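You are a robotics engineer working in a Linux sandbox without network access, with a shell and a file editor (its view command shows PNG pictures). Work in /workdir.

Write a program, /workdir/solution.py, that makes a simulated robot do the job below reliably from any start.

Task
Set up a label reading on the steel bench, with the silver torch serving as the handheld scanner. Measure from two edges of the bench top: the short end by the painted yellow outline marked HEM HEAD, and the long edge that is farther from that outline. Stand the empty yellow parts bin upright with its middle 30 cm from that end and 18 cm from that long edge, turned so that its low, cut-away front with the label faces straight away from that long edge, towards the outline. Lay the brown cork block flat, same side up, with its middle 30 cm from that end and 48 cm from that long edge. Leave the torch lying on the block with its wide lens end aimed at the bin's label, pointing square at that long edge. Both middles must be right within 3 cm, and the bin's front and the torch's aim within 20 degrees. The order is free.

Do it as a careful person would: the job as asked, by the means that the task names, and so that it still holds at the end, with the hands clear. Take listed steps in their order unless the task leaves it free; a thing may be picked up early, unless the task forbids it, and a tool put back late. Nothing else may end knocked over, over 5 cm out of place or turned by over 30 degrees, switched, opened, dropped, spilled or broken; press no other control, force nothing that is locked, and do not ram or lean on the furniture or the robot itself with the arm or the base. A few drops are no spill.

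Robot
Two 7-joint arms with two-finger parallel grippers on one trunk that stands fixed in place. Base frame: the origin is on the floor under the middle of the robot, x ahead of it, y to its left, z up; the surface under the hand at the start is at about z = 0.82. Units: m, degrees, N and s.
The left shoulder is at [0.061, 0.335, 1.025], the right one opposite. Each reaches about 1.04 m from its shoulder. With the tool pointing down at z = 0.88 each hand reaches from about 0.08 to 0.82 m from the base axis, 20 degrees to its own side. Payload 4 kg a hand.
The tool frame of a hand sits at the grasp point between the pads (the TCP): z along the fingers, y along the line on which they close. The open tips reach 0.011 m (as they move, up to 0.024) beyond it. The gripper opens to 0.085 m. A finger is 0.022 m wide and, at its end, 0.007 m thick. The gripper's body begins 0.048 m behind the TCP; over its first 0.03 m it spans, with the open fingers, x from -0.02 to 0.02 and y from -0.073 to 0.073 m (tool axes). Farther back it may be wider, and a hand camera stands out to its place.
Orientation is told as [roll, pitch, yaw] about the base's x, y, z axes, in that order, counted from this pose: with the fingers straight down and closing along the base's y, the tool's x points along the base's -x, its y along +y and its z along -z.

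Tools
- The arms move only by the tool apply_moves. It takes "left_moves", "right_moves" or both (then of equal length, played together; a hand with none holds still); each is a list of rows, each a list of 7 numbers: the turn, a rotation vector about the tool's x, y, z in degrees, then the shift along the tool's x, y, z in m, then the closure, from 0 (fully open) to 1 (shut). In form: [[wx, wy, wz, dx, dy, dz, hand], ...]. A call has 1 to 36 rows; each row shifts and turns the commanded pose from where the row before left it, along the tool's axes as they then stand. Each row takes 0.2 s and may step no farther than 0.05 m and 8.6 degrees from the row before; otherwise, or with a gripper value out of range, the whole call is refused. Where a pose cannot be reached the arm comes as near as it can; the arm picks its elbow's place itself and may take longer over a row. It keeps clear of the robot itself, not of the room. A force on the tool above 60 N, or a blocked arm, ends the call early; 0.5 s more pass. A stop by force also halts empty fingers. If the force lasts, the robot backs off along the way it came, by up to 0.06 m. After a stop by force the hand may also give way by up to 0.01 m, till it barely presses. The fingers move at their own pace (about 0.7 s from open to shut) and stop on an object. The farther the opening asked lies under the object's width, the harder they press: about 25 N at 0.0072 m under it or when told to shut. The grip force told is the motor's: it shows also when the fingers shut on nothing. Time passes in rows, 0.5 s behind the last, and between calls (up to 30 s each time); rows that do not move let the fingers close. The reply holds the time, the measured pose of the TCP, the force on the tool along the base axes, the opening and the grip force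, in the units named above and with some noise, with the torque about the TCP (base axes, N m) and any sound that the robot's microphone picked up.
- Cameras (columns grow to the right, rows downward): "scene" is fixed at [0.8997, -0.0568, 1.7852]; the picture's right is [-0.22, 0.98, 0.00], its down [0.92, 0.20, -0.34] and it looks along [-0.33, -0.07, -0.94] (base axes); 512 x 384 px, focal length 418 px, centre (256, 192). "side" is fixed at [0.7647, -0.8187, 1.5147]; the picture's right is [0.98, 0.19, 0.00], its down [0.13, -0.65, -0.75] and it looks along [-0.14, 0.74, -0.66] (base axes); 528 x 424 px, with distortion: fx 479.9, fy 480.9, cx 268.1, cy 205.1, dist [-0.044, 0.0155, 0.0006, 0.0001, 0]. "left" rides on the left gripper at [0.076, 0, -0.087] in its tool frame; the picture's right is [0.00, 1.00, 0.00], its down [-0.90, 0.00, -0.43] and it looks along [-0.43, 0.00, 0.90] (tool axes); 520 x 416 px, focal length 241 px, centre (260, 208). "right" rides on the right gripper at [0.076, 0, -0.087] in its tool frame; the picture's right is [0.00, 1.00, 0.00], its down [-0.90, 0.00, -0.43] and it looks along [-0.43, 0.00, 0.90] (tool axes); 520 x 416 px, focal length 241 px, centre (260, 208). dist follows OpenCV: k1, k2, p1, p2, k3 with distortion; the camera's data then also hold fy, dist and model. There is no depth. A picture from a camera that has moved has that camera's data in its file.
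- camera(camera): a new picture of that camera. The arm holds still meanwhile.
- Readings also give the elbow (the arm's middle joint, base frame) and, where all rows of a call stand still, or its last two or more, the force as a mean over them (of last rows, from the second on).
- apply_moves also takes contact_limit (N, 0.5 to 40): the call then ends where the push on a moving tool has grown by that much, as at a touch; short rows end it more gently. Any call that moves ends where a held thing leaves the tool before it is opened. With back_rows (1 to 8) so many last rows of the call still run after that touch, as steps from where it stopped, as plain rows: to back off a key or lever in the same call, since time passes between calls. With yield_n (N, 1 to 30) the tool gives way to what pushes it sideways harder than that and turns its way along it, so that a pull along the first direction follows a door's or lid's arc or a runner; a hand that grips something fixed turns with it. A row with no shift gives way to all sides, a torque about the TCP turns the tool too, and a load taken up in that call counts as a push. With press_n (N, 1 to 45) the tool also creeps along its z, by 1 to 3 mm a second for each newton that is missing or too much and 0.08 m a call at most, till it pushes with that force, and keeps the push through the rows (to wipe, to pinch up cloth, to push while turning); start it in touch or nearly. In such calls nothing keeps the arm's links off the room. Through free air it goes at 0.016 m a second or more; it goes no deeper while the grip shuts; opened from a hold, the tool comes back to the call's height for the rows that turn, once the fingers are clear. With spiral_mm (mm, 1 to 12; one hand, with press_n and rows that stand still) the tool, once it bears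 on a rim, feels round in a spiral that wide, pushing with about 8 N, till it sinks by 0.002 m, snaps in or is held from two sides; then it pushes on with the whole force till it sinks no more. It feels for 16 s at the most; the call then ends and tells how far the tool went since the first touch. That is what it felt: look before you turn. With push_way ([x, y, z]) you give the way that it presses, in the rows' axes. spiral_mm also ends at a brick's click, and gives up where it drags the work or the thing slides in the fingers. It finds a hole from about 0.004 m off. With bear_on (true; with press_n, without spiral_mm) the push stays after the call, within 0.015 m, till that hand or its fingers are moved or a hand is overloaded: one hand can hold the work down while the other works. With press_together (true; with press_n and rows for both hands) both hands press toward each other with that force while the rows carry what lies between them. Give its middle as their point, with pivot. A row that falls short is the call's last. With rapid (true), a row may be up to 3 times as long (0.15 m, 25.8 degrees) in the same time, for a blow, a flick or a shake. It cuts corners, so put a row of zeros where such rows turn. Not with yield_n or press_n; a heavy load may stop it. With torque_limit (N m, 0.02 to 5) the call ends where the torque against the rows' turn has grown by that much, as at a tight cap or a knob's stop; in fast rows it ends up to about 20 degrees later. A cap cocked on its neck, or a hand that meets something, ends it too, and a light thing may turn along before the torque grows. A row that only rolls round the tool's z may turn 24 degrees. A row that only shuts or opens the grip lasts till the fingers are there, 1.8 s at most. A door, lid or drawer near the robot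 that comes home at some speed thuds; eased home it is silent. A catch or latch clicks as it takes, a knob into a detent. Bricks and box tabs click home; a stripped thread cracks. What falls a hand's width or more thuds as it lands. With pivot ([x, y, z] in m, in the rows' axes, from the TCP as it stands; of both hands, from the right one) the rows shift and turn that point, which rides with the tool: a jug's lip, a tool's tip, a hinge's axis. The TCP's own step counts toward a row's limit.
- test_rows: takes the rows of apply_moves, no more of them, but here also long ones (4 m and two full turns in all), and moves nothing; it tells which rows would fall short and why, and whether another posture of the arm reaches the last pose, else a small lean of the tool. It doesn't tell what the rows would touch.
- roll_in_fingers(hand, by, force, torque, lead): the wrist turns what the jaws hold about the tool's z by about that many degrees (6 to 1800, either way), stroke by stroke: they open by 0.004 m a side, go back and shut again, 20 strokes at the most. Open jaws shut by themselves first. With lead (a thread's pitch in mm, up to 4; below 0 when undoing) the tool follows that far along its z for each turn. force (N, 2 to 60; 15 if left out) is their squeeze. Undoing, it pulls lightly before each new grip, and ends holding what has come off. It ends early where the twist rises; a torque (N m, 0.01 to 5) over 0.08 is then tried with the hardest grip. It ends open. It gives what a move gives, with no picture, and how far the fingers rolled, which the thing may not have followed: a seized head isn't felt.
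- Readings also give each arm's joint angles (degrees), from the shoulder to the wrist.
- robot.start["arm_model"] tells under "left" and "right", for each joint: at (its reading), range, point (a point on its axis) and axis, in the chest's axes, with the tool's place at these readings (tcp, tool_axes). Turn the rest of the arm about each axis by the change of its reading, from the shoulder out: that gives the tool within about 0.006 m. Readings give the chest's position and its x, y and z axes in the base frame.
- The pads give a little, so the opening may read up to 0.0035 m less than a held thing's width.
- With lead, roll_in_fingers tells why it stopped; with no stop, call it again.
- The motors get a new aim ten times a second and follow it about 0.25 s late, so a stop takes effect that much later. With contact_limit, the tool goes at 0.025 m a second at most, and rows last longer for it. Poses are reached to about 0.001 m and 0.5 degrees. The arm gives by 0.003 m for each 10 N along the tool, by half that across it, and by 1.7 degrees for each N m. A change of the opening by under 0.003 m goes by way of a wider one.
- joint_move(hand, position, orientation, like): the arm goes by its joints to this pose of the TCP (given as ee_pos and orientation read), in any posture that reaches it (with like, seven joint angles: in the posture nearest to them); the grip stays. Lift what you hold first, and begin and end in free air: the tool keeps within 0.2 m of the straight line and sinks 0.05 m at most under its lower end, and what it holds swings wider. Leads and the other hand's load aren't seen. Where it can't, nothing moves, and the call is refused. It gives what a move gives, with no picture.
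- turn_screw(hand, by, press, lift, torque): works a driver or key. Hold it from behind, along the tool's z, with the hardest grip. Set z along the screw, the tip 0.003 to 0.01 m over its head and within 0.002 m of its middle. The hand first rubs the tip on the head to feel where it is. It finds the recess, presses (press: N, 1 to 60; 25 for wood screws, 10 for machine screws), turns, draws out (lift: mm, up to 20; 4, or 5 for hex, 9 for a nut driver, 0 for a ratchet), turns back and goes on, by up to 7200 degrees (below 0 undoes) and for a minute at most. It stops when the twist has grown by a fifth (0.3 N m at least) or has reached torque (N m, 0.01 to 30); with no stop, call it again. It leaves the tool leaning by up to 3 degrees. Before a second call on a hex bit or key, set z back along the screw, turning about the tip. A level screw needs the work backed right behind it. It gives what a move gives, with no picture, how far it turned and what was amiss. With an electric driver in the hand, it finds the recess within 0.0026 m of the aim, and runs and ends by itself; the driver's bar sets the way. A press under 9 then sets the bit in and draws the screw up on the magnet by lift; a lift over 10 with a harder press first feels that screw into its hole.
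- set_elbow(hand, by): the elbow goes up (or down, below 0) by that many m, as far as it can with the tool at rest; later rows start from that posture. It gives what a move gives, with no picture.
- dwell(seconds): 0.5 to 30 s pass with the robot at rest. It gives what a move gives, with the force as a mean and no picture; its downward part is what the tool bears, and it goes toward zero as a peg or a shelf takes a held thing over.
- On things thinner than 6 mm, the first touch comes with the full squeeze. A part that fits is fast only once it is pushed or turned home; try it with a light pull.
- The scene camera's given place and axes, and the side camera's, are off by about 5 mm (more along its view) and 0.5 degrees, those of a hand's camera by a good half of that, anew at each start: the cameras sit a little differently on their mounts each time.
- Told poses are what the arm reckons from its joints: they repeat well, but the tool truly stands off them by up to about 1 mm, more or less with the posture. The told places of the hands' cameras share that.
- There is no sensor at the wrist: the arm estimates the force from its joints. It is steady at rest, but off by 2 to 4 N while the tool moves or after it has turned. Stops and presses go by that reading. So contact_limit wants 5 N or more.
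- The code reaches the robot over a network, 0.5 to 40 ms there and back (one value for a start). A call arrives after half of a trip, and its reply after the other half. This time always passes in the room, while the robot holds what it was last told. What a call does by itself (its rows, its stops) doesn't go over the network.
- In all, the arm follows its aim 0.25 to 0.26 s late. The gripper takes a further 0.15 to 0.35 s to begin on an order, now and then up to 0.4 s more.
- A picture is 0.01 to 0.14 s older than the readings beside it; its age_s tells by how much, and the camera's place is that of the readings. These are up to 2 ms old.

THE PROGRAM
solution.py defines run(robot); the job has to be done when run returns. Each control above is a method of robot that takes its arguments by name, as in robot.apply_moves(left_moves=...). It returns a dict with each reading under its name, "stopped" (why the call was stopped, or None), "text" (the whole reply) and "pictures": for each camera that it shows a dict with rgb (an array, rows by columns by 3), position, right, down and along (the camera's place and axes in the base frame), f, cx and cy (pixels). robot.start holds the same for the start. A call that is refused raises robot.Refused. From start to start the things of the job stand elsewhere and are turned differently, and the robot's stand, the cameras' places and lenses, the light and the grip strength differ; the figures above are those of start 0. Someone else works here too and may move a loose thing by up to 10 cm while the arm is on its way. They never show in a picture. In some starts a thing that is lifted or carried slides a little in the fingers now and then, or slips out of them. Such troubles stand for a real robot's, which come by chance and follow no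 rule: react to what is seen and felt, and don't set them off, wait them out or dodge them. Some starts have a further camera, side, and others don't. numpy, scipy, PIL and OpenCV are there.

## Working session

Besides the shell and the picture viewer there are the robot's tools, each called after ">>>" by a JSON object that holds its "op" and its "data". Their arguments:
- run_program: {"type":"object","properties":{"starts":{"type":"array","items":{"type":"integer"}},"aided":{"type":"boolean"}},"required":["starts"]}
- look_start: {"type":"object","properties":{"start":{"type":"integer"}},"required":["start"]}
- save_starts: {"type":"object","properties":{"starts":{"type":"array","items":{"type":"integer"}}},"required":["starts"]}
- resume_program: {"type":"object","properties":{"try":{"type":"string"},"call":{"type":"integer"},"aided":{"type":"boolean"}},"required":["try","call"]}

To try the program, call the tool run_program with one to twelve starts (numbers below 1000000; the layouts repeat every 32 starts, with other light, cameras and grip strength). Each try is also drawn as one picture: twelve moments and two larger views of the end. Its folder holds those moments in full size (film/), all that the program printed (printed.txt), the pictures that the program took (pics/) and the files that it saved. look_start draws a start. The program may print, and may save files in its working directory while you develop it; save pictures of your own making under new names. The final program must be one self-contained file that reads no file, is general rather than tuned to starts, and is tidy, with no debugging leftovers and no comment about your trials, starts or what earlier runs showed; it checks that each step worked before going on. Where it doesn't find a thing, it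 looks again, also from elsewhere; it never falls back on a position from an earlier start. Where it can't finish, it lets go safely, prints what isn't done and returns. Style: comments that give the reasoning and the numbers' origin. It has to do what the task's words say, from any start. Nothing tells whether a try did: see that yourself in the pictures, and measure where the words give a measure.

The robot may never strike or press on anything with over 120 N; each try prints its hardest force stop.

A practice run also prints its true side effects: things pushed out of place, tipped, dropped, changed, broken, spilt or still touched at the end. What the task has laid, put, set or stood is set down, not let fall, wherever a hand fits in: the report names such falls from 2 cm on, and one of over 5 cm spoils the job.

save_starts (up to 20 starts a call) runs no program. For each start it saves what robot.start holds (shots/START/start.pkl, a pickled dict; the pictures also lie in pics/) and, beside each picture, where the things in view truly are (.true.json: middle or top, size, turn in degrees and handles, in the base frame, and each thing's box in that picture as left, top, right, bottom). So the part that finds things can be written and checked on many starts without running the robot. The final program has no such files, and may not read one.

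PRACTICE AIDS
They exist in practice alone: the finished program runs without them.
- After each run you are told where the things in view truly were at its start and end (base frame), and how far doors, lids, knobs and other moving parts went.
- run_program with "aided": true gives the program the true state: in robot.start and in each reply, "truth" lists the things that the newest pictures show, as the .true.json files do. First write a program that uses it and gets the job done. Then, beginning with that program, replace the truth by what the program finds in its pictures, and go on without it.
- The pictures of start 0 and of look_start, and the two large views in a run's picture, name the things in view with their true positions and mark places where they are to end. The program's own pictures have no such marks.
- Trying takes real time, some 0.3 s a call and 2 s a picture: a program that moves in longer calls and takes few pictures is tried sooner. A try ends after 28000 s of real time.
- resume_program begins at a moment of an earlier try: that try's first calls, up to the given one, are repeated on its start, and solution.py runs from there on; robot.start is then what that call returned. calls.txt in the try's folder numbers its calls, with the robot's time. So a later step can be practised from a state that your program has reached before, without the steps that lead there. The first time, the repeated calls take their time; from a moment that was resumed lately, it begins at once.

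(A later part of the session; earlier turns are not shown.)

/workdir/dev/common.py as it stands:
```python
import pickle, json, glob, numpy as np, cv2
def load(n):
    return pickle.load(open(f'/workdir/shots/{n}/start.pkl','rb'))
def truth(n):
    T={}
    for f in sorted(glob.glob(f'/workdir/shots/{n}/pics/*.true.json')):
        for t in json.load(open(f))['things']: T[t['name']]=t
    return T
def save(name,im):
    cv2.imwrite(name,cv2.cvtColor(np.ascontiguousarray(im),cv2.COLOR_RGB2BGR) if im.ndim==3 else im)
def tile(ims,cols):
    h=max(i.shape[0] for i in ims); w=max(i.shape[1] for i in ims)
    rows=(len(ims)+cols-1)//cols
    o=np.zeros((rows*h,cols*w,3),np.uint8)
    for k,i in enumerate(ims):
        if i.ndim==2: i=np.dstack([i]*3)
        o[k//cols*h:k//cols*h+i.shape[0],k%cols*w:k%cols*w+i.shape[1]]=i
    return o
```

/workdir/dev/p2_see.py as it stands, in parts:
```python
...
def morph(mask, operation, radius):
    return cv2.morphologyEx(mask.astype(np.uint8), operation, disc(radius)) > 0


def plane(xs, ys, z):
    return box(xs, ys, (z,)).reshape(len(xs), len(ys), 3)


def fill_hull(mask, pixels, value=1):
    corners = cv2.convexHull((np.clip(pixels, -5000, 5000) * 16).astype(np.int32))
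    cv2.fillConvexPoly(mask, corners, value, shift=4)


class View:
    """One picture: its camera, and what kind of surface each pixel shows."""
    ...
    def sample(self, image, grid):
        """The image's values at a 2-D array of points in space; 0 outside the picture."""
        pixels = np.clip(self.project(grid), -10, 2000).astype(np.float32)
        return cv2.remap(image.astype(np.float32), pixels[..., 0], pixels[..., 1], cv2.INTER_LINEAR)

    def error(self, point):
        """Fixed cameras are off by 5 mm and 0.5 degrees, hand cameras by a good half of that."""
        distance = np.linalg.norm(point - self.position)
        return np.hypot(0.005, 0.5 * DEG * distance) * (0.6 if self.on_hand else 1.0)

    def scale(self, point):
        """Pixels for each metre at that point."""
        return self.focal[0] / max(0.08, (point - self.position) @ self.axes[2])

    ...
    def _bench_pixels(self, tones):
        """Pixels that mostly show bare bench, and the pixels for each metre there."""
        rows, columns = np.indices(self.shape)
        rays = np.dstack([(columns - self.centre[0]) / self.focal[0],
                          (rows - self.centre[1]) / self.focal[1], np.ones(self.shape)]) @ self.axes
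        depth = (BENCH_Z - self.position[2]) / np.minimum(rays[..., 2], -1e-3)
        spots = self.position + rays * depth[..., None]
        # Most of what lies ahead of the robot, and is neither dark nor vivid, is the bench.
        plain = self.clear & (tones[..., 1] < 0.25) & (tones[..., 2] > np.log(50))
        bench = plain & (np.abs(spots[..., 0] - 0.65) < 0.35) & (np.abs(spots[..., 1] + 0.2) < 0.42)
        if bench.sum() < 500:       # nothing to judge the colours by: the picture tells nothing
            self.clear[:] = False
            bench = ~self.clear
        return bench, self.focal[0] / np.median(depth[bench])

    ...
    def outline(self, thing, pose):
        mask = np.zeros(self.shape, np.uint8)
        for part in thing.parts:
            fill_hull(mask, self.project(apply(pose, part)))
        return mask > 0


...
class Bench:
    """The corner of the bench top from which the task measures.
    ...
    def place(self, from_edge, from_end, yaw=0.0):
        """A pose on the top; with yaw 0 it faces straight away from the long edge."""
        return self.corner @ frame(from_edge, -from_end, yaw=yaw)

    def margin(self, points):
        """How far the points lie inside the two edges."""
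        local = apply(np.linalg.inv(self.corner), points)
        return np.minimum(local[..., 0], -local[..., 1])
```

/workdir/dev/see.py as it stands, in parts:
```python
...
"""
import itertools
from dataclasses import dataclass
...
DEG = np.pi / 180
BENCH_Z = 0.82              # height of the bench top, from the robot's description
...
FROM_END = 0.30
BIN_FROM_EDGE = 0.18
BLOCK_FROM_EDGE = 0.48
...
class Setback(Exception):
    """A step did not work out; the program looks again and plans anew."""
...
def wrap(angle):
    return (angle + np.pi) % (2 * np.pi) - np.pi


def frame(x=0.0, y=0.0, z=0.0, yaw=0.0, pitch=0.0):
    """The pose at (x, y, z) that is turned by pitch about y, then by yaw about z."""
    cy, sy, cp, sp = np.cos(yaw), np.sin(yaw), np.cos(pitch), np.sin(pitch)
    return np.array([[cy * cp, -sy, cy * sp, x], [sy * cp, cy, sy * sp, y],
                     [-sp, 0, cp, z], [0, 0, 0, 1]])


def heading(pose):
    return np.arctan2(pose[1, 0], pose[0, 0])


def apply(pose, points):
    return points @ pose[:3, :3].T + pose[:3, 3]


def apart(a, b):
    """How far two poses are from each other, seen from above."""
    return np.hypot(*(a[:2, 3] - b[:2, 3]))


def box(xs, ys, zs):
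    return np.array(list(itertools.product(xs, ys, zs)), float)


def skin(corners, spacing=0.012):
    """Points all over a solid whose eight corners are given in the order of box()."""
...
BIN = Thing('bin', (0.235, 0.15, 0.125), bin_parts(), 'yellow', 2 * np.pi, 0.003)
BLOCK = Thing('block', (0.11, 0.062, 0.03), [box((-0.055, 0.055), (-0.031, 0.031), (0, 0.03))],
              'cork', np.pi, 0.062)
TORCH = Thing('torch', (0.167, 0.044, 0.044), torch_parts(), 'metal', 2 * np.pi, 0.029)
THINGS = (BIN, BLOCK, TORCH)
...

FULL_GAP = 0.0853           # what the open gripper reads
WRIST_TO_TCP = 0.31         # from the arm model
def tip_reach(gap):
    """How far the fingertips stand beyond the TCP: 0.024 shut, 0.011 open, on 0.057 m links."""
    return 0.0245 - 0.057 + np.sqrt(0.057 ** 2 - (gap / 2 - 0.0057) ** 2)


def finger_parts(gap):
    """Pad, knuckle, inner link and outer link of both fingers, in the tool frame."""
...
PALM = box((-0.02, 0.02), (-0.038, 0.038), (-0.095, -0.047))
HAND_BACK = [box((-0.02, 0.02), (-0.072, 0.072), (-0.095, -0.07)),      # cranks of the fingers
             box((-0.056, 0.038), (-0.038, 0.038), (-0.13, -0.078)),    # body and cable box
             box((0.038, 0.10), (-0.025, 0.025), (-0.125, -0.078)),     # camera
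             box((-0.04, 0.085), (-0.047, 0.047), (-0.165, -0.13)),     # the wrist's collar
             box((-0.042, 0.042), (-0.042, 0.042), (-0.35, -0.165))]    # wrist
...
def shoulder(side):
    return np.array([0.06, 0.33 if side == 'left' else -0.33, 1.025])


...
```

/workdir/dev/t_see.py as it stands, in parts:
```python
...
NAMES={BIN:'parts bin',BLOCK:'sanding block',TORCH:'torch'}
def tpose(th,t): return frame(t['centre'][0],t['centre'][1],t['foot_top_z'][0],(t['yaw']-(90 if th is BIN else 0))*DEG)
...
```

```bash
cd /workdir/dev; sed -i 's/if bench.sum() < 500:       #/if bench.sum() < 3000:      #/' p2_see.py
cat > p3_plan.py <<'E'
# ------------------------------------------------------------------------------------------------
# Planning
#
# A stance is a hand pose (x, y, z, yaw, lean) with the fingers closing along a level line. Yaw is
# the way the hand's camera side faces; with lean the fingers point that way too, which carries
# them beyond the reach of an upright hand. All three things are gripped across their length, so
# the hand may lean along that length and still meet them squarely.
# ------------------------------------------------------------------------------------------------

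UPPER_ARM, FOREARM = 0.421, 0.314       # from the arm model
LONGEST_REACH = 0.72                    # shoulder to wrist, with the elbow still bent by 23 degrees
LEANS = np.array([0, 10, -10, 18, -18, 25, -25, 31, 37]) * DEG
TRAVEL_Z = BENCH_Z + 0.20               # an empty hand passes well over the bin here
CARRY_HEIGHTS = (0.02, 0.045, 0.065, 0.10, 0.15)    # tried from the lowest: the shorter any fall
# The torch lies back from the block's middle, so that its head bears on the cork.
TORCH_SETBACK = 0.012


def stance_pose(stance):
    return frame(*stance[:4], pitch=-stance[4]) @ np.diag([1.0, -1, -1, 1])


def raised(stance, by):
    return stance + (0, 0, by, 0, 0)


def backed(stance, rise):
    """The stance drawn back along the fingers until it is that much higher."""
    return stance - np.append(stance_pose(stance)[:3, 2], (0, 0)) * rise / np.cos(stance[4])


def hovering(stance):
    """Above the stance, at travel height and far enough for the camera to see a whole thing."""
    return backed(stance, max(0.14, TRAVEL_Z - stance[2]))


def arm_angles(side, stance):
    """With the elbow up: shoulder-to-wrist length, bend of joint 6, twist of joint 7, bearing."""
    pose = stance_pose(stance)
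    wrist = pose[:3, 3] - WRIST_TO_TCP * pose[:3, 2] - shoulder(side)
    length, bearing = np.linalg.norm(wrist), np.arctan2(wrist[1], wrist[0])
    cosine = (length ** 2 + FOREARM ** 2 - UPPER_ARM ** 2) / (2 * length * FOREARM)
    slope = np.arcsin(wrist[2] / length) - np.arccos(np.clip(cosine, -1, 1))
    forearm = frame(yaw=bearing, pitch=-slope)[:3, 0] @ pose[:3, :3]
    return length, np.arccos(forearm[2]), np.arctan2(forearm[1], forearm[0]), bearing


def reaches(side, stance):
    """The joints end at 117 (bend) and 175 degrees (twist); a straight wrist is singular."""
    length, bend, twist, _ = arm_angles(side, stance)
    return 0.30 < length < LONGEST_REACH and 15 * DEG < bend < 110 * DEG and abs(twist) < 160 * DEG


def unwound(side, stance):
    """The stance with its yaw counted so that turning to it stays within joint 7's range."""
    _, _, twist, bearing = arm_angles(side, stance)
    return np.array([*stance[:3], bearing + twist + wrap(stance[3] - bearing - twist), stance[4]])


def between(start, end, shift=0.015, turn=8 * DEG):
    change = end - start
    steps = max(np.linalg.norm(change[:3]) / shift, np.linalg.norm(change[3:]) / turn)
    return np.linspace(start, end, int(steps) + 2)


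@functools.cache
def hand_points(gap):
    return np.vstack([skin(part) for part in finger_parts(gap)]
                     + [skin(part, 0.025) for part in HAND_BACK + [PALM]])


@functools.cache
def thing_points(thing):
    if thing is TORCH:
        return np.vstack([np.vstack(np.linspace(*np.split(part, 2), 8)) for part in thing.parts])
    length, width, height = thing.size
    return skin(box((-length / 2, length / 2), (-width / 2, width / 2), (0, height)), 0.015)


MAP_CELL = 0.004
MAP = plane(np.arange(0.1, 1.15, MAP_CELL), np.arange(-0.85, 0.65, MAP_CELL), BENCH_Z)


def footprint(thing, pose):
    mask = np.zeros(MAP.shape[:2], np.uint8)
    for part in thing.parts:
        fill_hull(mask, (apply(pose, part) - MAP[0, 0])[:, 1::-1] / MAP_CELL)
    return mask > 0


def map_clutter(views, bench, poses):
    """Heights, on the map, of everything on the bench that is not a thing of the job.

    What lies steadily is hardly taller than it is wide. Of that room, whatever a camera sees
    bare bench through is cut away.
    """
    ground = np.zeros(MAP.shape[:2], bool)
    bare = []
    for view in views:
        middle = bench.place(0.3, 0.5)[:3, 3]
        slack = view.error(middle) * view.scale(middle)
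        known = view.clear.copy()
        for thing, pose in poses.items():
            known &= ~morph(view.outline(thing, pose), cv2.MORPH_DILATE, 2 * slack)
        flat = (view.steel | view.yellow | view.floor) & ~view.dark & ~view.metal
        foreign = morph(~flat & known, cv2.MORPH_OPEN, 2)       # drops the fringes of paint
        foreign = morph(foreign, cv2.MORPH_CLOSE, 0.02 * view.scale(middle))
        ground |= view.sample(foreign, MAP + (0, 0, 0.015)) > 0.5
        bare.append(known & ~morph(foreign, cv2.MORPH_DILATE, slack))

    def seen_through(level):
        return np.any([view.sample(mask, MAP + (0, 0, level)) > 0.5
                       for view, mask in zip(views, bare)], axis=0)

    ground &= ~seen_through(0.015) & (bench.margin(MAP) > 0.015)
    ground = morph(ndimage.binary_fill_holes(ground), cv2.MORPH_OPEN, 2)
    labels, count = ndimage.label(ground)
    radii = ndimage.maximum(ndimage.distance_transform_edt(ground), labels, np.arange(count + 1))
    limit = 2 * MAP_CELL * radii[labels]
    heights = np.minimum(limit, 0.025)
    for level in np.arange(0.03, 0.17, 0.015):
        ground &= (limit > level) & ~seen_through(level)
        heights[ground] = level + 0.01
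    return heights


class Obstacles:
    """Tells how far points are, sideways, from anything that stands up to their height."""
    LAYER = 0.005
    HEADROOM = 0.006

    def __init__(self, clutter, poses):
        self.heights = clutter.copy()
        for thing, pose in poses.items():
            top = pose[2, 3] - BENCH_Z + thing.size[2]
            self.heights = np.maximum(self.heights, top * footprint(thing, pose))
        self.distances = np.array([
            cv2.distanceTransform((self.heights <= level + 1e-4).astype(np.uint8), cv2.DIST_L2, 5)
            for level in np.arange(0, 0.2, self.LAYER)]) * MAP_CELL

    def room(self, points):
        cells = np.column_stack([(points[:, 2] - BENCH_Z - self.HEADROOM) // self.LAYER,
                                 np.round((points - MAP[0, 0])[:, :2] / MAP_CELL)])
        cells = np.clip(cells, 0, np.array(self.distances.shape) - 1).astype(int)
        return min(0.1, self.distances[tuple(cells.T)].min())

    def room_for_thing(self, thing, pose):
        return self.room(apply(pose, thing_points(thing)))

    def room_for_hand(self, stance, gap):
        """The least room on the hand's way down to the stance."""
        return min(self.room(apply(stance_pose(backed(stance, rise)), hand_points(gap)))
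                   for rise in (0, 0.02, 0.05, 0.09, 0.13))


@dataclass(frozen=True)
class Grip:
    """A way to hold a thing."""
    thing: Thing
    side: str
    spot: tuple             # the point of the thing that comes between the pads
    tips: float             # height of the fingers' lowest corner over the thing's underside
    turn: float             # 0 with the camera towards the thing's front, else pi
    lean: float
    gap: float              # the opening with which the hand comes and goes

    def stance(self, pose):
        depth = self.spot[2] - self.tips - 0.011 * abs(np.sin(self.lean))   # half a finger's width
        stance = np.array([*apply(pose, np.array(self.spot)), heading(pose) + self.turn, self.lean])
        rise = tip_reach(self.thing.thickness) * np.cos(self.lean) - depth
        return unwound(self.side, backed(stance, rise))

    def cost(self, pose, obstacles):
        """How awkward the grip is with the thing at that pose; infinite if it cannot be had."""
        stance = self.stance(pose)
        if not all(reaches(self.side, s) for s in (raised(stance, 0.03), stance, hovering(stance))):
            return np.inf
        room = obstacles.room_for_hand(stance, self.gap) if obstacles else 0.1
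        if room < MAP_CELL:
            return np.inf
        length, _, twist, _ = arm_angles(self.side, stance)
        play = (self.gap - self.thing.thickness) / 2
        return (abs(self.lean) + 0.2 * twist ** 2 + 20 * max(0, length - 0.69)
                + 0.02 / min(room, 0.03) + 0.015 / play)


def all_grips(thing):
    """Grips about the middle of the length, so that the thing hangs level.

    The bin is pinched by a side wall with the whole pads, the torch just behind its switch. The
    narrower openings are for tight places.
    """
    spots, tips, gaps = {
        BIN: ([(0, 0.0725, 0.107), (0, -0.0725, 0.107)], 0.086, [0.05]),
        BLOCK: ([(0, 0, 0.018)], 0.005, [FULL_GAP, 0.076]),
        TORCH: ([(-0.021, 0, 0.018)], 0.0055, [0.06, 0.045])}[thing]
    return [Grip(thing, side, spot, tips, turn, lean, gap) for side, spot, turn, lean, gap
            in itertools.product(('left', 'right'), spots, (0, np.pi), LEANS, gaps)]


def usable(grips, pose, obstacles):
    costs = {grip: grip.cost(pose, obstacles) for grip in grips}
    return {grip: cost for grip, cost in costs.items() if cost < np.inf}


@dataclass
class Step:
    """One move of a thing: carried along the route, or, with no grip, drawn over the bench."""
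    thing: Thing
    side: str
    gap: float
    start: np.ndarray       # the stance in which the hand meets the thing
    route: list
    target: np.ndarray
    grip: Grip = None


class Planner:
    def __init__(self, bench, clutter, poses):
        self.bench, self.clutter, self.poses = bench, clutter, poses

    def goal(self, thing):
        if thing is BIN:
            return self.bench.place(BIN_FROM_EDGE, FROM_END)
        # The block lies along the line of aim, as a bed for the torch.
        bed = self.bench.place(BLOCK_FROM_EDGE, FROM_END)
        if thing is BLOCK:
            return bed
        if BLOCK in self.poses and self.in_place(BLOCK):
            bed[:2, 3] = self.poses[BLOCK][:2, 3]
        return bed @ frame(TORCH_SETBACK, 0, BLOCK.size[2], np.pi)

    def in_place(self, thing):
        """Within about half of the task's 3 cm and 20 degrees; the rest is for measuring errors."""
        off = np.linalg.inv(self.goal(thing)) @ self.poses[thing]
        near = np.hypot(*off[:2, 3]) < 0.018 and abs(off[2, 3]) < 0.01
        return near and turned(thing, off, frame()) < (25 if thing is BLOCK else 12) * DEG

    def pending(self):
        return [thing for thing in THINGS if not self.in_place(thing)]

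    def without(self, *things):
        kept = {thing: pose for thing, pose in self.poses.items() if thing not in things}
        return Planner(self.bench, self.clutter, kept)

    def obstacles(self, *but):
        return Obstacles(self.clutter, self.without(*but).poses)

    def next_step(self):
        """The step that brings on the first thing that is not in place, or makes room for it."""
        thing = self.pending()[0]
        step = self.advance(thing)
        if step:
            return step
        others = [other for other in reversed(THINGS) if other is not thing]
        for blockers in (others[:1], others[1:], others):
            if self.without(*blockers).advance(thing):
                for blocker in blockers:
                    onward = blocker is BLOCK and not self.in_place(BLOCK)
                    step = (onward and self.direct(BLOCK)) or self.aside(blocker, None)
                    if step:
                        return step
        raise Setback(f'there is no clear way to move the {thing.name}')

    def advance(self, thing):
        """Straight to the goal; else to a spot for a better grip; else at least into reach."""
        obstacles = self.obstacles(thing)
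        if not self.may_rest(thing, self.goal(thing), obstacles, 0.015):
            return None
        if thing is BLOCK and TORCH in self.poses and self.poses[TORCH][2, 3] > BENCH_Z:
            return None
        return self.direct(thing) or self.aside(thing, obstacles) or self.draw_in(thing)

    def may_rest(self, thing, pose, obstacles, room):
        """There is room for it, and the tall bin would not stand in the way of a later grip."""
        if obstacles.room_for_thing(thing, frame(z=0.008) @ pose) < room:
            return False
        if thing is BIN:
            walls = Obstacles(self.clutter, {BIN: pose})
            return all(usable(all_grips(other), at, walls) for other, at in self.poses.items()
                       if other is not BIN and walls.room_for_thing(other, at) < 0.08)
        return True

    def direct(self, thing):
        obstacles = self.obstacles(thing)
        return self.transfer(usable(all_grips(thing), self.poses[thing], obstacles),
                             self.goal(thing), obstacles)

    def transfer(self, grips, target, obstacles):
        """The best of the grips that also serves at the target and has a route there."""
        there = usable(grips, target, obstacles)
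        ranked = sorted(there, key=lambda grip: grips[grip] + there[grip])[:4]
        for height, grip in itertools.product(CARRY_HEIGHTS, ranked):
            route = self.route(grip, target, height, obstacles)
            if route:
                start = grip.stance(self.poses[grip.thing])
                return Step(grip.thing, grip.side, grip.gap, start, route, target, grip)
        return None

    def route(self, grip, target, height, obstacles):
        """The shortest clear way at this height over the bench, with one bend at the most."""
        thing, origin = grip.thing, self.poses[grip.thing]
        lifts = [BENCH_Z + height - pose[2, 3] for pose in (origin, target)]
        if min(lifts) < 0.012:
            return None
        start, end = raised(grip.stance(origin), lifts[0]), raised(grip.stance(target), lifts[1])
        held = np.linalg.inv(stance_pose(grip.stance(origin))) @ origin
        points = np.vstack([hand_points(thing.thickness), apply(held, thing_points(thing))])
        ends = [(stance, obstacles.room(apply(stance_pose(stance), points)) - MAP_CELL)
                for stance in (start, end)]

        def free(stance):
            # 3 cm of room is kept, except close to an end that has less.
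            need = min(0.03, *[room + 0.15 * np.linalg.norm(stance[:2] - at[:2]) for at, room in ends])
            pose = stance_pose(stance)
            return (reaches(grip.side, stance) and self.bench.margin((pose @ held)[:3, 3]) > 0.03
                    and obstacles.room(apply(pose, points)) >= max(need, MAP_CELL))

        if not (free(start) and free(end)):
            return None
        bends = [(start + end) / 2]
        for x, y, share in box(*[np.arange(-0.24, 0.25, 0.06)] * 2, (0.5, 0, 1)):
            bends.append(bends[0] + (x, y, 0, (share - 0.5) * (end[3] - start[3]), 0))
        bends.sort(key=lambda bend: round(sum(np.hypot(*(bend - at)[:2]) for at, _ in ends), 3))
        for bend in bends:
            if all(free(stance) for at, _ in ends for stance in between(bend, at)):
                return [start, bend, end]
        return None

    def aside(self, thing, obstacles_at_goal):
        """Move a thing to a free spot, turned so that one grip takes it from there to its goal."""
        obstacles, origin = self.obstacles(thing), self.poses[thing]
        grips = usable(all_grips(thing), origin, obstacles)
        onward = usable(all_grips(thing), self.goal(thing), obstacles_at_goal)
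        if not grips or not onward:
            return None
        # The spot must also stay clear once the things before this one stand at their goals.
        earlier = {other: self.goal(other) for other in THINGS[:THINGS.index(thing)]}
        later = Obstacles(obstacles.heights, earlier)
        spots = [self.bench.place(*spot) for spot in box(
            np.arange(0.14, 0.5, 0.04), np.arange(0.14, 0.8, 0.04),
            np.arange(0, thing.symmetry - 0.1, 30 * DEG))]
        spots.sort(key=lambda spot: apart(spot, origin) + 0.03 * turned(thing, spot, self.goal(thing)))
        for spot in spots:
            if (self.may_rest(thing, spot, later, 0.045)
                    and min(usable(onward, spot, later).values(), default=np.inf) < 3.5):
                step = self.transfer(grips, spot, obstacles)
                if step:
                    return step
        return None

    def draw_in(self, thing):
        """Hook both fingers behind a block that lies beyond any grip, and draw it nearer."""
        if thing is not BLOCK:
            return None
        obstacles, origin = self.obstacles(BLOCK), self.poses[BLOCK]
        if origin[0, 1] < 0:
            origin = origin @ frame(yaw=np.pi)      # now its y points away from the robot
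        outward = heading(origin) + np.pi / 2
        gap, slack, tips = 0.06, 0.012, 0.006
        hooks = []
        for lean, side in itertools.product(np.arange(15, 45, 4) * DEG, ('right', 'left')):
            # The fingers' lower edges, 0.011 off their middle, meet the block's far top edge.
            behind = BLOCK.size[1] / 2 + slack + 0.011 / np.cos(lean)
            stance = np.array([*apply(origin, np.array([0, behind, BLOCK.size[2]])), outward, lean])
            rise = tip_reach(gap) * np.cos(lean) + 0.011 * np.sin(lean) + tips - BLOCK.size[2]
            stance = unwound(side, backed(stance, rise))
            if reaches(side, raised(stance, 0.05)) and obstacles.room_for_hand(stance, gap) > 0.006:
                hooks.append((side, stance))
        if not hooks:
            return None
        side, start = hooks[0]
        # Friction at the fingers lets the block follow up to some 25 degrees aslant.
        for need, length, slant in itertools.product(
                (0.02, 0.008), np.arange(0.01, 0.22, 0.015), np.array([0, -12, 12, -25, 25]) * DEG):
            way = -frame(yaw=outward + slant)[:3, 0]
            full = length + 0.02                    # to spare, for a block that lags
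            if (all(obstacles.room_for_thing(BLOCK, frame(*way * part) @ origin) >= need
                    for part in np.linspace(0.02, full, 8))
                    and usable(all_grips(BLOCK), frame(*way * length) @ origin, obstacles)):
                touch = start - np.append(origin[:3, 1] * slack, (0, 0))
                route = [touch, touch + np.append(way * full, (0, 0))]
                return Step(BLOCK, side, gap, start, route, frame(*way * full) @ origin)
        return None


E
python3 - <<'E'
s=open('p0_head.py').read().replace("import itertools","import functools\nimport itertools"); open('p0_head.py','w').write(s)
s=open('p1_shapes.py').read().replace('''FULL_GAP = 0.0853 ''','''
def turned(thing, a, b):
    """The angle between two poses of a thing, not counting a turn that leaves it the same."""
    angle = (heading(a) - heading(b)) % thing.symmetry
    return min(angle, thing.symmetry - angle)


FULL_GAP = 0.0853 '''); open('p1_shapes.py','w').write(s)
E
cat p0_head.py p1_shapes.py p2_see.py p3_plan.py > see.py
cat > t_plan.py <<'E'
from t_see import *
np.set_printoptions(precision=2,suppress=True,linewidth=200)
def desc(st):
    t=st.target
    if not st.grip: return f'DRAW {st.side[0]} lean{st.start[4]/DEG:.0f} {(st.route[1]-st.route[0])[:2]}'
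    return f'{st.thing.name}:{st.side[0]} l{st.grip.lean/DEG:.0f} y{st.start[3]/DEG:.0f}>{st.route[-1][3]/DEG:.0f} h{st.route[0][2]-st.start[2]:.3f} g{st.gap:.3f}'
def simulate(b,cl,poses):
    out=[]
    for k in range(9):
        P=Planner(b,cl,poses)
        if not P.pending(): return out,True
        try: st=P.next_step()
        except Setback as e: out.append('FAIL '+str(e)); break
        out.append(desc(st)+('' if apart(st.target,P.goal(st.thing))<1e-3 or not st.grip else f' ASIDE{st.target[:2,3]}'))
        poses={**poses,st.thing:st.target}
    return out,False
def setup(n,skip='none'):
    s=load(n);T=truth(n)
    V=[View(c,p,s) for c,p in s['pictures'].items() if c!=skip]; b=Bench(V)
    poses={th:tpose(th,T[NAMES[th]]) for th in THINGS}
    return b,map_clutter(V,b,poses),poses
def mapim(cl,poses): return cv2.applyColorMap(np.clip(Obstacles(cl,poses).heights*1400,0,255).astype(np.uint8),cv2.COLORMAP_TURBO)[...,::-1]
if __name__=='__main__':
  ims=[]
  for n in map(int,sys.argv[2:]):
    b,cl,poses=setup(n,sys.argv[1]); ims.append(mapim(cl,poses)); t=time.time()
    out,ok=simulate(b,cl,poses)
    print(n,f'{time.time()-t:.1f}s',' | '.join(out),flush=True)
  save('t.png',tile(ims[:12],4))
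E
export OMP_NUM_THREADS=1 OPENBLAS_NUM_THREADS=1; python3 t_plan.py none $(seq 0 31)
```

```text
0 6.6s torch:r l0 y-98>59 h0.020 g0.060 ASIDE[ 0.57 -0.37] | torch:r l0 y59>59 h0.020 g0.060 ASIDE[ 0.57 -0.37] | torch:r l0 y59>59 h0.020 g0.060 ASIDE[ 0.57 -0.37] | torch:r l0 y59>59 h0.020 g0.060 ASIDE[ 0.57 -0.37] | torch:r l0 y59>59 h0.020 g0.060 ASIDE[ 0.57 -0.37] | torch:r l0 y59>59 h0.020 g0.060 ASIDE[ 0.57 -0.37] | torch:r l0 y59>59 h0.020 g0.060 ASIDE[ 0.57 -0.37] | torch:r l0 y59>59 h0.020 g0.060 ASIDE[ 0.57 -0.37] | torch:r l0 y59>59 h0.020 g0.060 ASIDE[ 0.57 -0.37]
1 0.5s bin:l l0 y-40>0 h0.020 g0.050 | block:l l31 y-90>0 h0.020 g0.085 | torch:l l31 y-45>-0 h0.045 g0.060
2 1.2s bin:l l10 y-40>-0 h0.020 g0.050 | DRAW r lean15 [-0.05  0.  ] | block:l l31 y-90>-0 h0.020 g0.085 | torch:r l10 y151>0 h0.020 g0.060 ASIDE[ 0.6 -0.2] | torch:r l25 y0>0 h0.045 g0.060
3 0.5s bin:l l10 y-40>0 h0.020 g0.050 | block:l l31 y-90>0 h0.020 g0.085 | torch:l l31 y-67>0 h0.045 g0.060
4 7.0s torch:r l0 y-13>-0 h0.020 g0.060 ASIDE[ 0.48 -0.32] | torch:r l0 y-0>-0 h0.020 g0.060 ASIDE[ 0.48 -0.32] | torch:r l0 y-0>-0 h0.020 g0.060 ASIDE[ 0.48 -0.32] | torch:r l0 y-0>-0 h0.020 g0.060 ASIDE[ 0.48 -0.32] | torch:r l0 y-0>-0 h0.020 g0.060 ASIDE[ 0.48 -0.32] | torch:r l0 y-0>-0 h0.020 g0.060 ASIDE[ 0.48 -0.32] | torch:r l0 y-0>-0 h0.020 g0.060 ASIDE[ 0.48 -0.32] | torch:r l0 y-0>-0 h0.020 g0.060 ASIDE[ 0.48 -0.32] | torch:r l0 y-0>-0 h0.020 g0.060 ASIDE[ 0.48 -0.32]
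5 2.7s bin:l l10 y-40>-0 h0.020 g0.050 | block:r l18 y90>-150 h0.065 g0.085 ASIDE[ 0.53 -0.48] | block:r l31 y30>0 h0.100 g0.085 | torch:r l0 y12>150 h0.020 g0.060 ASIDE[ 0.57 -0.24] | torch:l l37 y-30>0 h0.045 g0.060
6 6.7s torch:r l0 y20>-150 h0.020 g0.060 ASIDE[ 0.65 -0.29] | torch:r l0 y30>30 h0.020 g0.060 ASIDE[ 0.65 -0.29] | torch:r l0 y30>30 h0.020 g0.060 ASIDE[ 0.65 -0.29] | torch:r l0 y30>30 h0.020 g0.060 ASIDE[ 0.65 -0.29] | torch:r l0 y30>30 h0.020 g0.060 ASIDE[ 0.65 -0.29] | torch:r l0 y30>30 h0.020 g0.060 ASIDE[ 0.65 -0.29] | torch:r l0 y30>30 h0.020 g0.060 ASIDE[ 0.65 -0.29] | torch:r l0 y30>30 h0.020 g0.060 ASIDE[ 0.65 -0.29] | torch:r l0 y30>30 h0.020 g0.060 ASIDE[ 0.65 -0.29]
7 1.2s bin:l l10 y-40>-0 h0.020 g0.050 | DRAW r lean15 [-0.06  0.  ] | block:r l0 y-90>60 h0.020 g0.085 ASIDE[ 0.69 -0.26] | block:r l25 y60>-0 h0.020 g0.085 | torch:r l31 y65>0 h0.045 g0.060
8 0.6s bin:r l0 y-40>-1 h0.020 g0.050 | block:r l18 y-90>-0 h0.020 g0.085 | torch:l l31 y-93>-0 h0.045 g0.060
9 1.5s torch:l l0 y-45>-0 h0.020 g0.060 ASIDE[ 0.44 -0.11] | block:r l0 y-90>0 h0.020 g0.085 ASIDE[ 0.64 -0.11] | bin:l l0 y-40>0 h0.020 g0.050 | block:l l25 y-0>-0 h0.020 g0.085 | torch:l l25 y0>0 h0.045 g0.060
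10 14.3s bin:l l10 y-40>-0 h0.020 g0.050 | DRAW r lean19 [-0.08  0.  ] | torch:r l0 y109>-30 h0.020 g0.060 ASIDE[ 0.61 -0.29] | torch:r l0 y-30>-30 h0.020 g0.060 ASIDE[ 0.61 -0.29] | torch:r l0 y-30>-30 h0.020 g0.060 ASIDE[ 0.61 -0.29] | torch:r l0 y-30>-30 h0.020 g0.060 ASIDE[ 0.61 -0.29] | torch:r l0 y-30>-30 h0.020 g0.060 ASIDE[ 0.61 -0.29] | torch:r l0 y-30>-30 h0.020 g0.060 ASIDE[ 0.61 -0.29] | torch:r l0 y-30>-30 h0.020 g0.060 ASIDE[ 0.61 -0.29]
11 0.8s bin:l l0 y-40>-0 h0.020 g0.050 | DRAW r lean15 [-0.03  0.  ] | block:l l31 y-90>-0 h0.020 g0.085 | torch:l l25 y-94>-1 h0.045 g0.060
12 7.4s torch:r l0 y43>150 h0.020 g0.060 ASIDE[ 0.53 -0.25] | torch:r l0 y-30>-30 h0.020 g0.060 ASIDE[ 0.53 -0.25] | torch:r l0 y-30>-30 h0.020 g0.060 ASIDE[ 0.53 -0.25] | torch:r l0 y-30>-30 h0.020 g0.060 ASIDE[ 0.53 -0.25] | torch:r l0 y-30>-30 h0.020 g0.060 ASIDE[ 0.53 -0.25] | torch:r l0 y-30>-30 h0.020 g0.060 ASIDE[ 0.53 -0.25] | torch:r l0 y-30>-30 h0.020 g0.060 ASIDE[ 0.53 -0.25] | torch:r l0 y-30>-30 h0.020 g0.060 ASIDE[ 0.53 -0.25] | torch:r l0 y-30>-30 h0.020 g0.060 ASIDE[ 0.53 -0.25]
13 7.1s torch:r l0 y-104>-30 h0.020 g0.060 ASIDE[ 0.53 -0.25] | torch:r l0 y-30>-30 h0.020 g0.060 ASIDE[ 0.53 -0.25] | torch:r l0 y-30>-30 h0.020 g0.060 ASIDE[ 0.53 -0.25] | torch:r l0 y-30>-30 h0.020 g0.060 ASIDE[ 0.53 -0.25] | torch:r l0 y-30>-30 h0.020 g0.060 ASIDE[ 0.53 -0.25] | torch:r l0 y-30>-30 h0.020 g0.060 ASIDE[ 0.53 -0.25] | torch:r l0 y-30>-30 h0.020 g0.060 ASIDE[ 0.53 -0.25] | torch:r l0 y-30>-30 h0.020 g0.060 ASIDE[ 0.53 -0.25] | torch:r l0 y-30>-30 h0.020 g0.060 ASIDE[ 0.53 -0.25]
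14 1.0s bin:l l0 y-40>-0 h0.020 g0.050 | block:r l0 y-90>-0 h0.020 g0.085 ASIDE[ 0.68 -0.16] | block:l l25 y0>0 h0.020 g0.085 | torch:r l0 y35>-0 h0.020 g0.060 ASIDE[ 0.44 -0.24] | torch:l l25 y0>-0 h0.045 g0.060
15 0.7s bin:l l10 y-40>-1 h0.020 g0.050 | block:r l25 y-90>-1 h0.020 g0.085 | torch:r l31 y-65>-1 h0.045 g0.060
16 3.0s bin:l l10 y-40>-0 h0.020 g0.050 | DRAW r lean27 [-0.12  0.  ] | DRAW r lean15 [-0.03  0.  ] | torch:r l0 y63>-90 h0.020 g0.045 ASIDE[ 0.56 -0.24] | block:r l0 y-90>60 h0.020 g0.085 ASIDE[ 0.68 -0.2 ] | block:r l31 y60>-0 h0.020 g0.085 | torch:l l37 y-90>0 h0.045 g0.060
17 0.8s bin:l l0 y-40>-0 h0.020 g0.050 | block:r l0 y-90>-1 h0.020 g0.085 ASIDE[ 0.64 -0.2 ] | block:r l25 y-0>-0 h0.020 g0.085 | torch:l l25 y-108>-0 h0.045 g0.060
18 0.9s bin:l l0 y-40>0 h0.020 g0.050 | block:r l25 y-90>0 h0.020 g0.085 | torch:r l0 y-127>-0 h0.020 g0.060 ASIDE[ 0.52 -0.2 ] | torch:l l37 y0>0 h0.045 g0.060
19 0.5s bin:l l0 y-40>0 h0.020 g0.050 | block:l l18 y-90>-0 h0.020 g0.085 | torch:r l31 y109>0 h0.045 g0.060
20 1.5s bin:l l10 y-40>-1 h0.020 g0.050 | block:r l0 y-90>-0 h0.020 g0.085 ASIDE[ 0.68 -0.19] | block:l l37 y-1>-1 h0.020 g0.085 | torch:l l31 y-101>-0 h0.065 g0.060
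21 1.4s torch:r l0 y24>0 h0.020 g0.060 ASIDE[ 0.39 -0.11] | bin:l l0 y-40>0 h0.020 g0.050 | block:r l0 y-90>0 h0.020 g0.085 ASIDE[ 0.59 -0.11] | block:l l10 y1>0 h0.020 g0.085 | torch:l l18 y0>1 h0.045 g0.060
22 0.7s bin:l l10 y-40>-0 h0.020 g0.050 | DRAW r lean19 [-0.09  0.  ] | block:l l31 y-90>0 h0.020 g0.085 | torch:l l31 y-72>-0 h0.045 g0.060
23 0.9s torch:l l0 y-48>-0 h0.020 g0.060 ASIDE[ 0.44 -0.16] | bin:l l0 y-40>0 h0.020 g0.050 | block:l l37 y-90>-0 h0.020 g0.085 | torch:l l37 y0>0 h0.045 g0.060
24 0.8s bin:l l0 y-40>-1 h0.020 g0.050 | block:r l18 y-90>-1 h0.020 g0.085 | torch:r l0 y40>-0 h0.020 g0.060 ASIDE[ 0.39 -0.29] | torch:l l25 y-0>-0 h0.045 g0.060
25 1.0s block:r l0 y-90>1 h0.020 g0.085 ASIDE[ 0.64 -0.16] | bin:l l0 y-40>1 h0.020 g0.050 | block:r l18 y0>0 h0.020 g0.085 | torch:r l-25 y12>180 h0.065 g0.060
26 1.4s torch:r l0 y31>-30 h0.020 g0.060 ASIDE[ 0.53 -0.26] | bin:l l10 y-40>-0 h0.020 g0.050 | DRAW r lean15 [-0.09  0.  ] | block:r l0 y-90>-0 h0.020 g0.085 ASIDE[ 0.69 -0.22] | block:r l25 y-0>0 h0.020 g0.085 | torch:r l31 y-30>-0 h0.045 g0.060
27 0.9s torch:r l0 y44>-0 h0.020 g0.060 ASIDE[ 0.48 -0.16] | bin:l l10 y-40>-0 h0.020 g0.050 | block:l l25 y-90>0 h0.020 g0.085 | torch:l l25 y0>0 h0.045 g0.060
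28 2.6s bin:l l10 y-40>0 h0.020 g0.050 | block:r l-18 y-90>60 h0.065 g0.085 ASIDE[ 0.57 -0.53] | block:r l25 y60>-0 h0.065 g0.085 | torch:r l31 y84>0 h0.045 g0.060
29 6.7s torch:r l0 y177>-0 h0.020 g0.060 ASIDE[ 0.57 -0.16] | torch:r l0 y-0>-0 h0.020 g0.060 ASIDE[ 0.57 -0.16] | torch:r l0 y-0>-0 h0.020 g0.060 ASIDE[ 0.57 -0.16] | torch:r l0 y-0>-0 h0.020 g0.060 ASIDE[ 0.57 -0.16] | torch:r l0 y-0>-0 h0.020 g0.060 ASIDE[ 0.57 -0.16] | torch:r l0 y-0>-0 h0.020 g0.060 ASIDE[ 0.57 -0.16] | torch:r l0 y-0>-0 h0.020 g0.060 ASIDE[ 0.57 -0.16] | torch:r l0 y-0>-0 h0.020 g0.060 ASIDE[ 0.57 -0.16] | torch:r l0 y-0>-0 h0.020 g0.060 ASIDE[ 0.57 -0.16]
30 0.4s bin:l l10 y-40>0 h0.020 g0.050 | block:l l37 y-90>0 h0.020 g0.085 | torch:l l31 y-100>-0 h0.045 g0.060
31 0.5s bin:l l0 y-40>1 h0.020 g0.050 | block:l l25 y-90>1 h0.020 g0.076 | torch:r l-25 y-15>181 h0.045 g0.060
```

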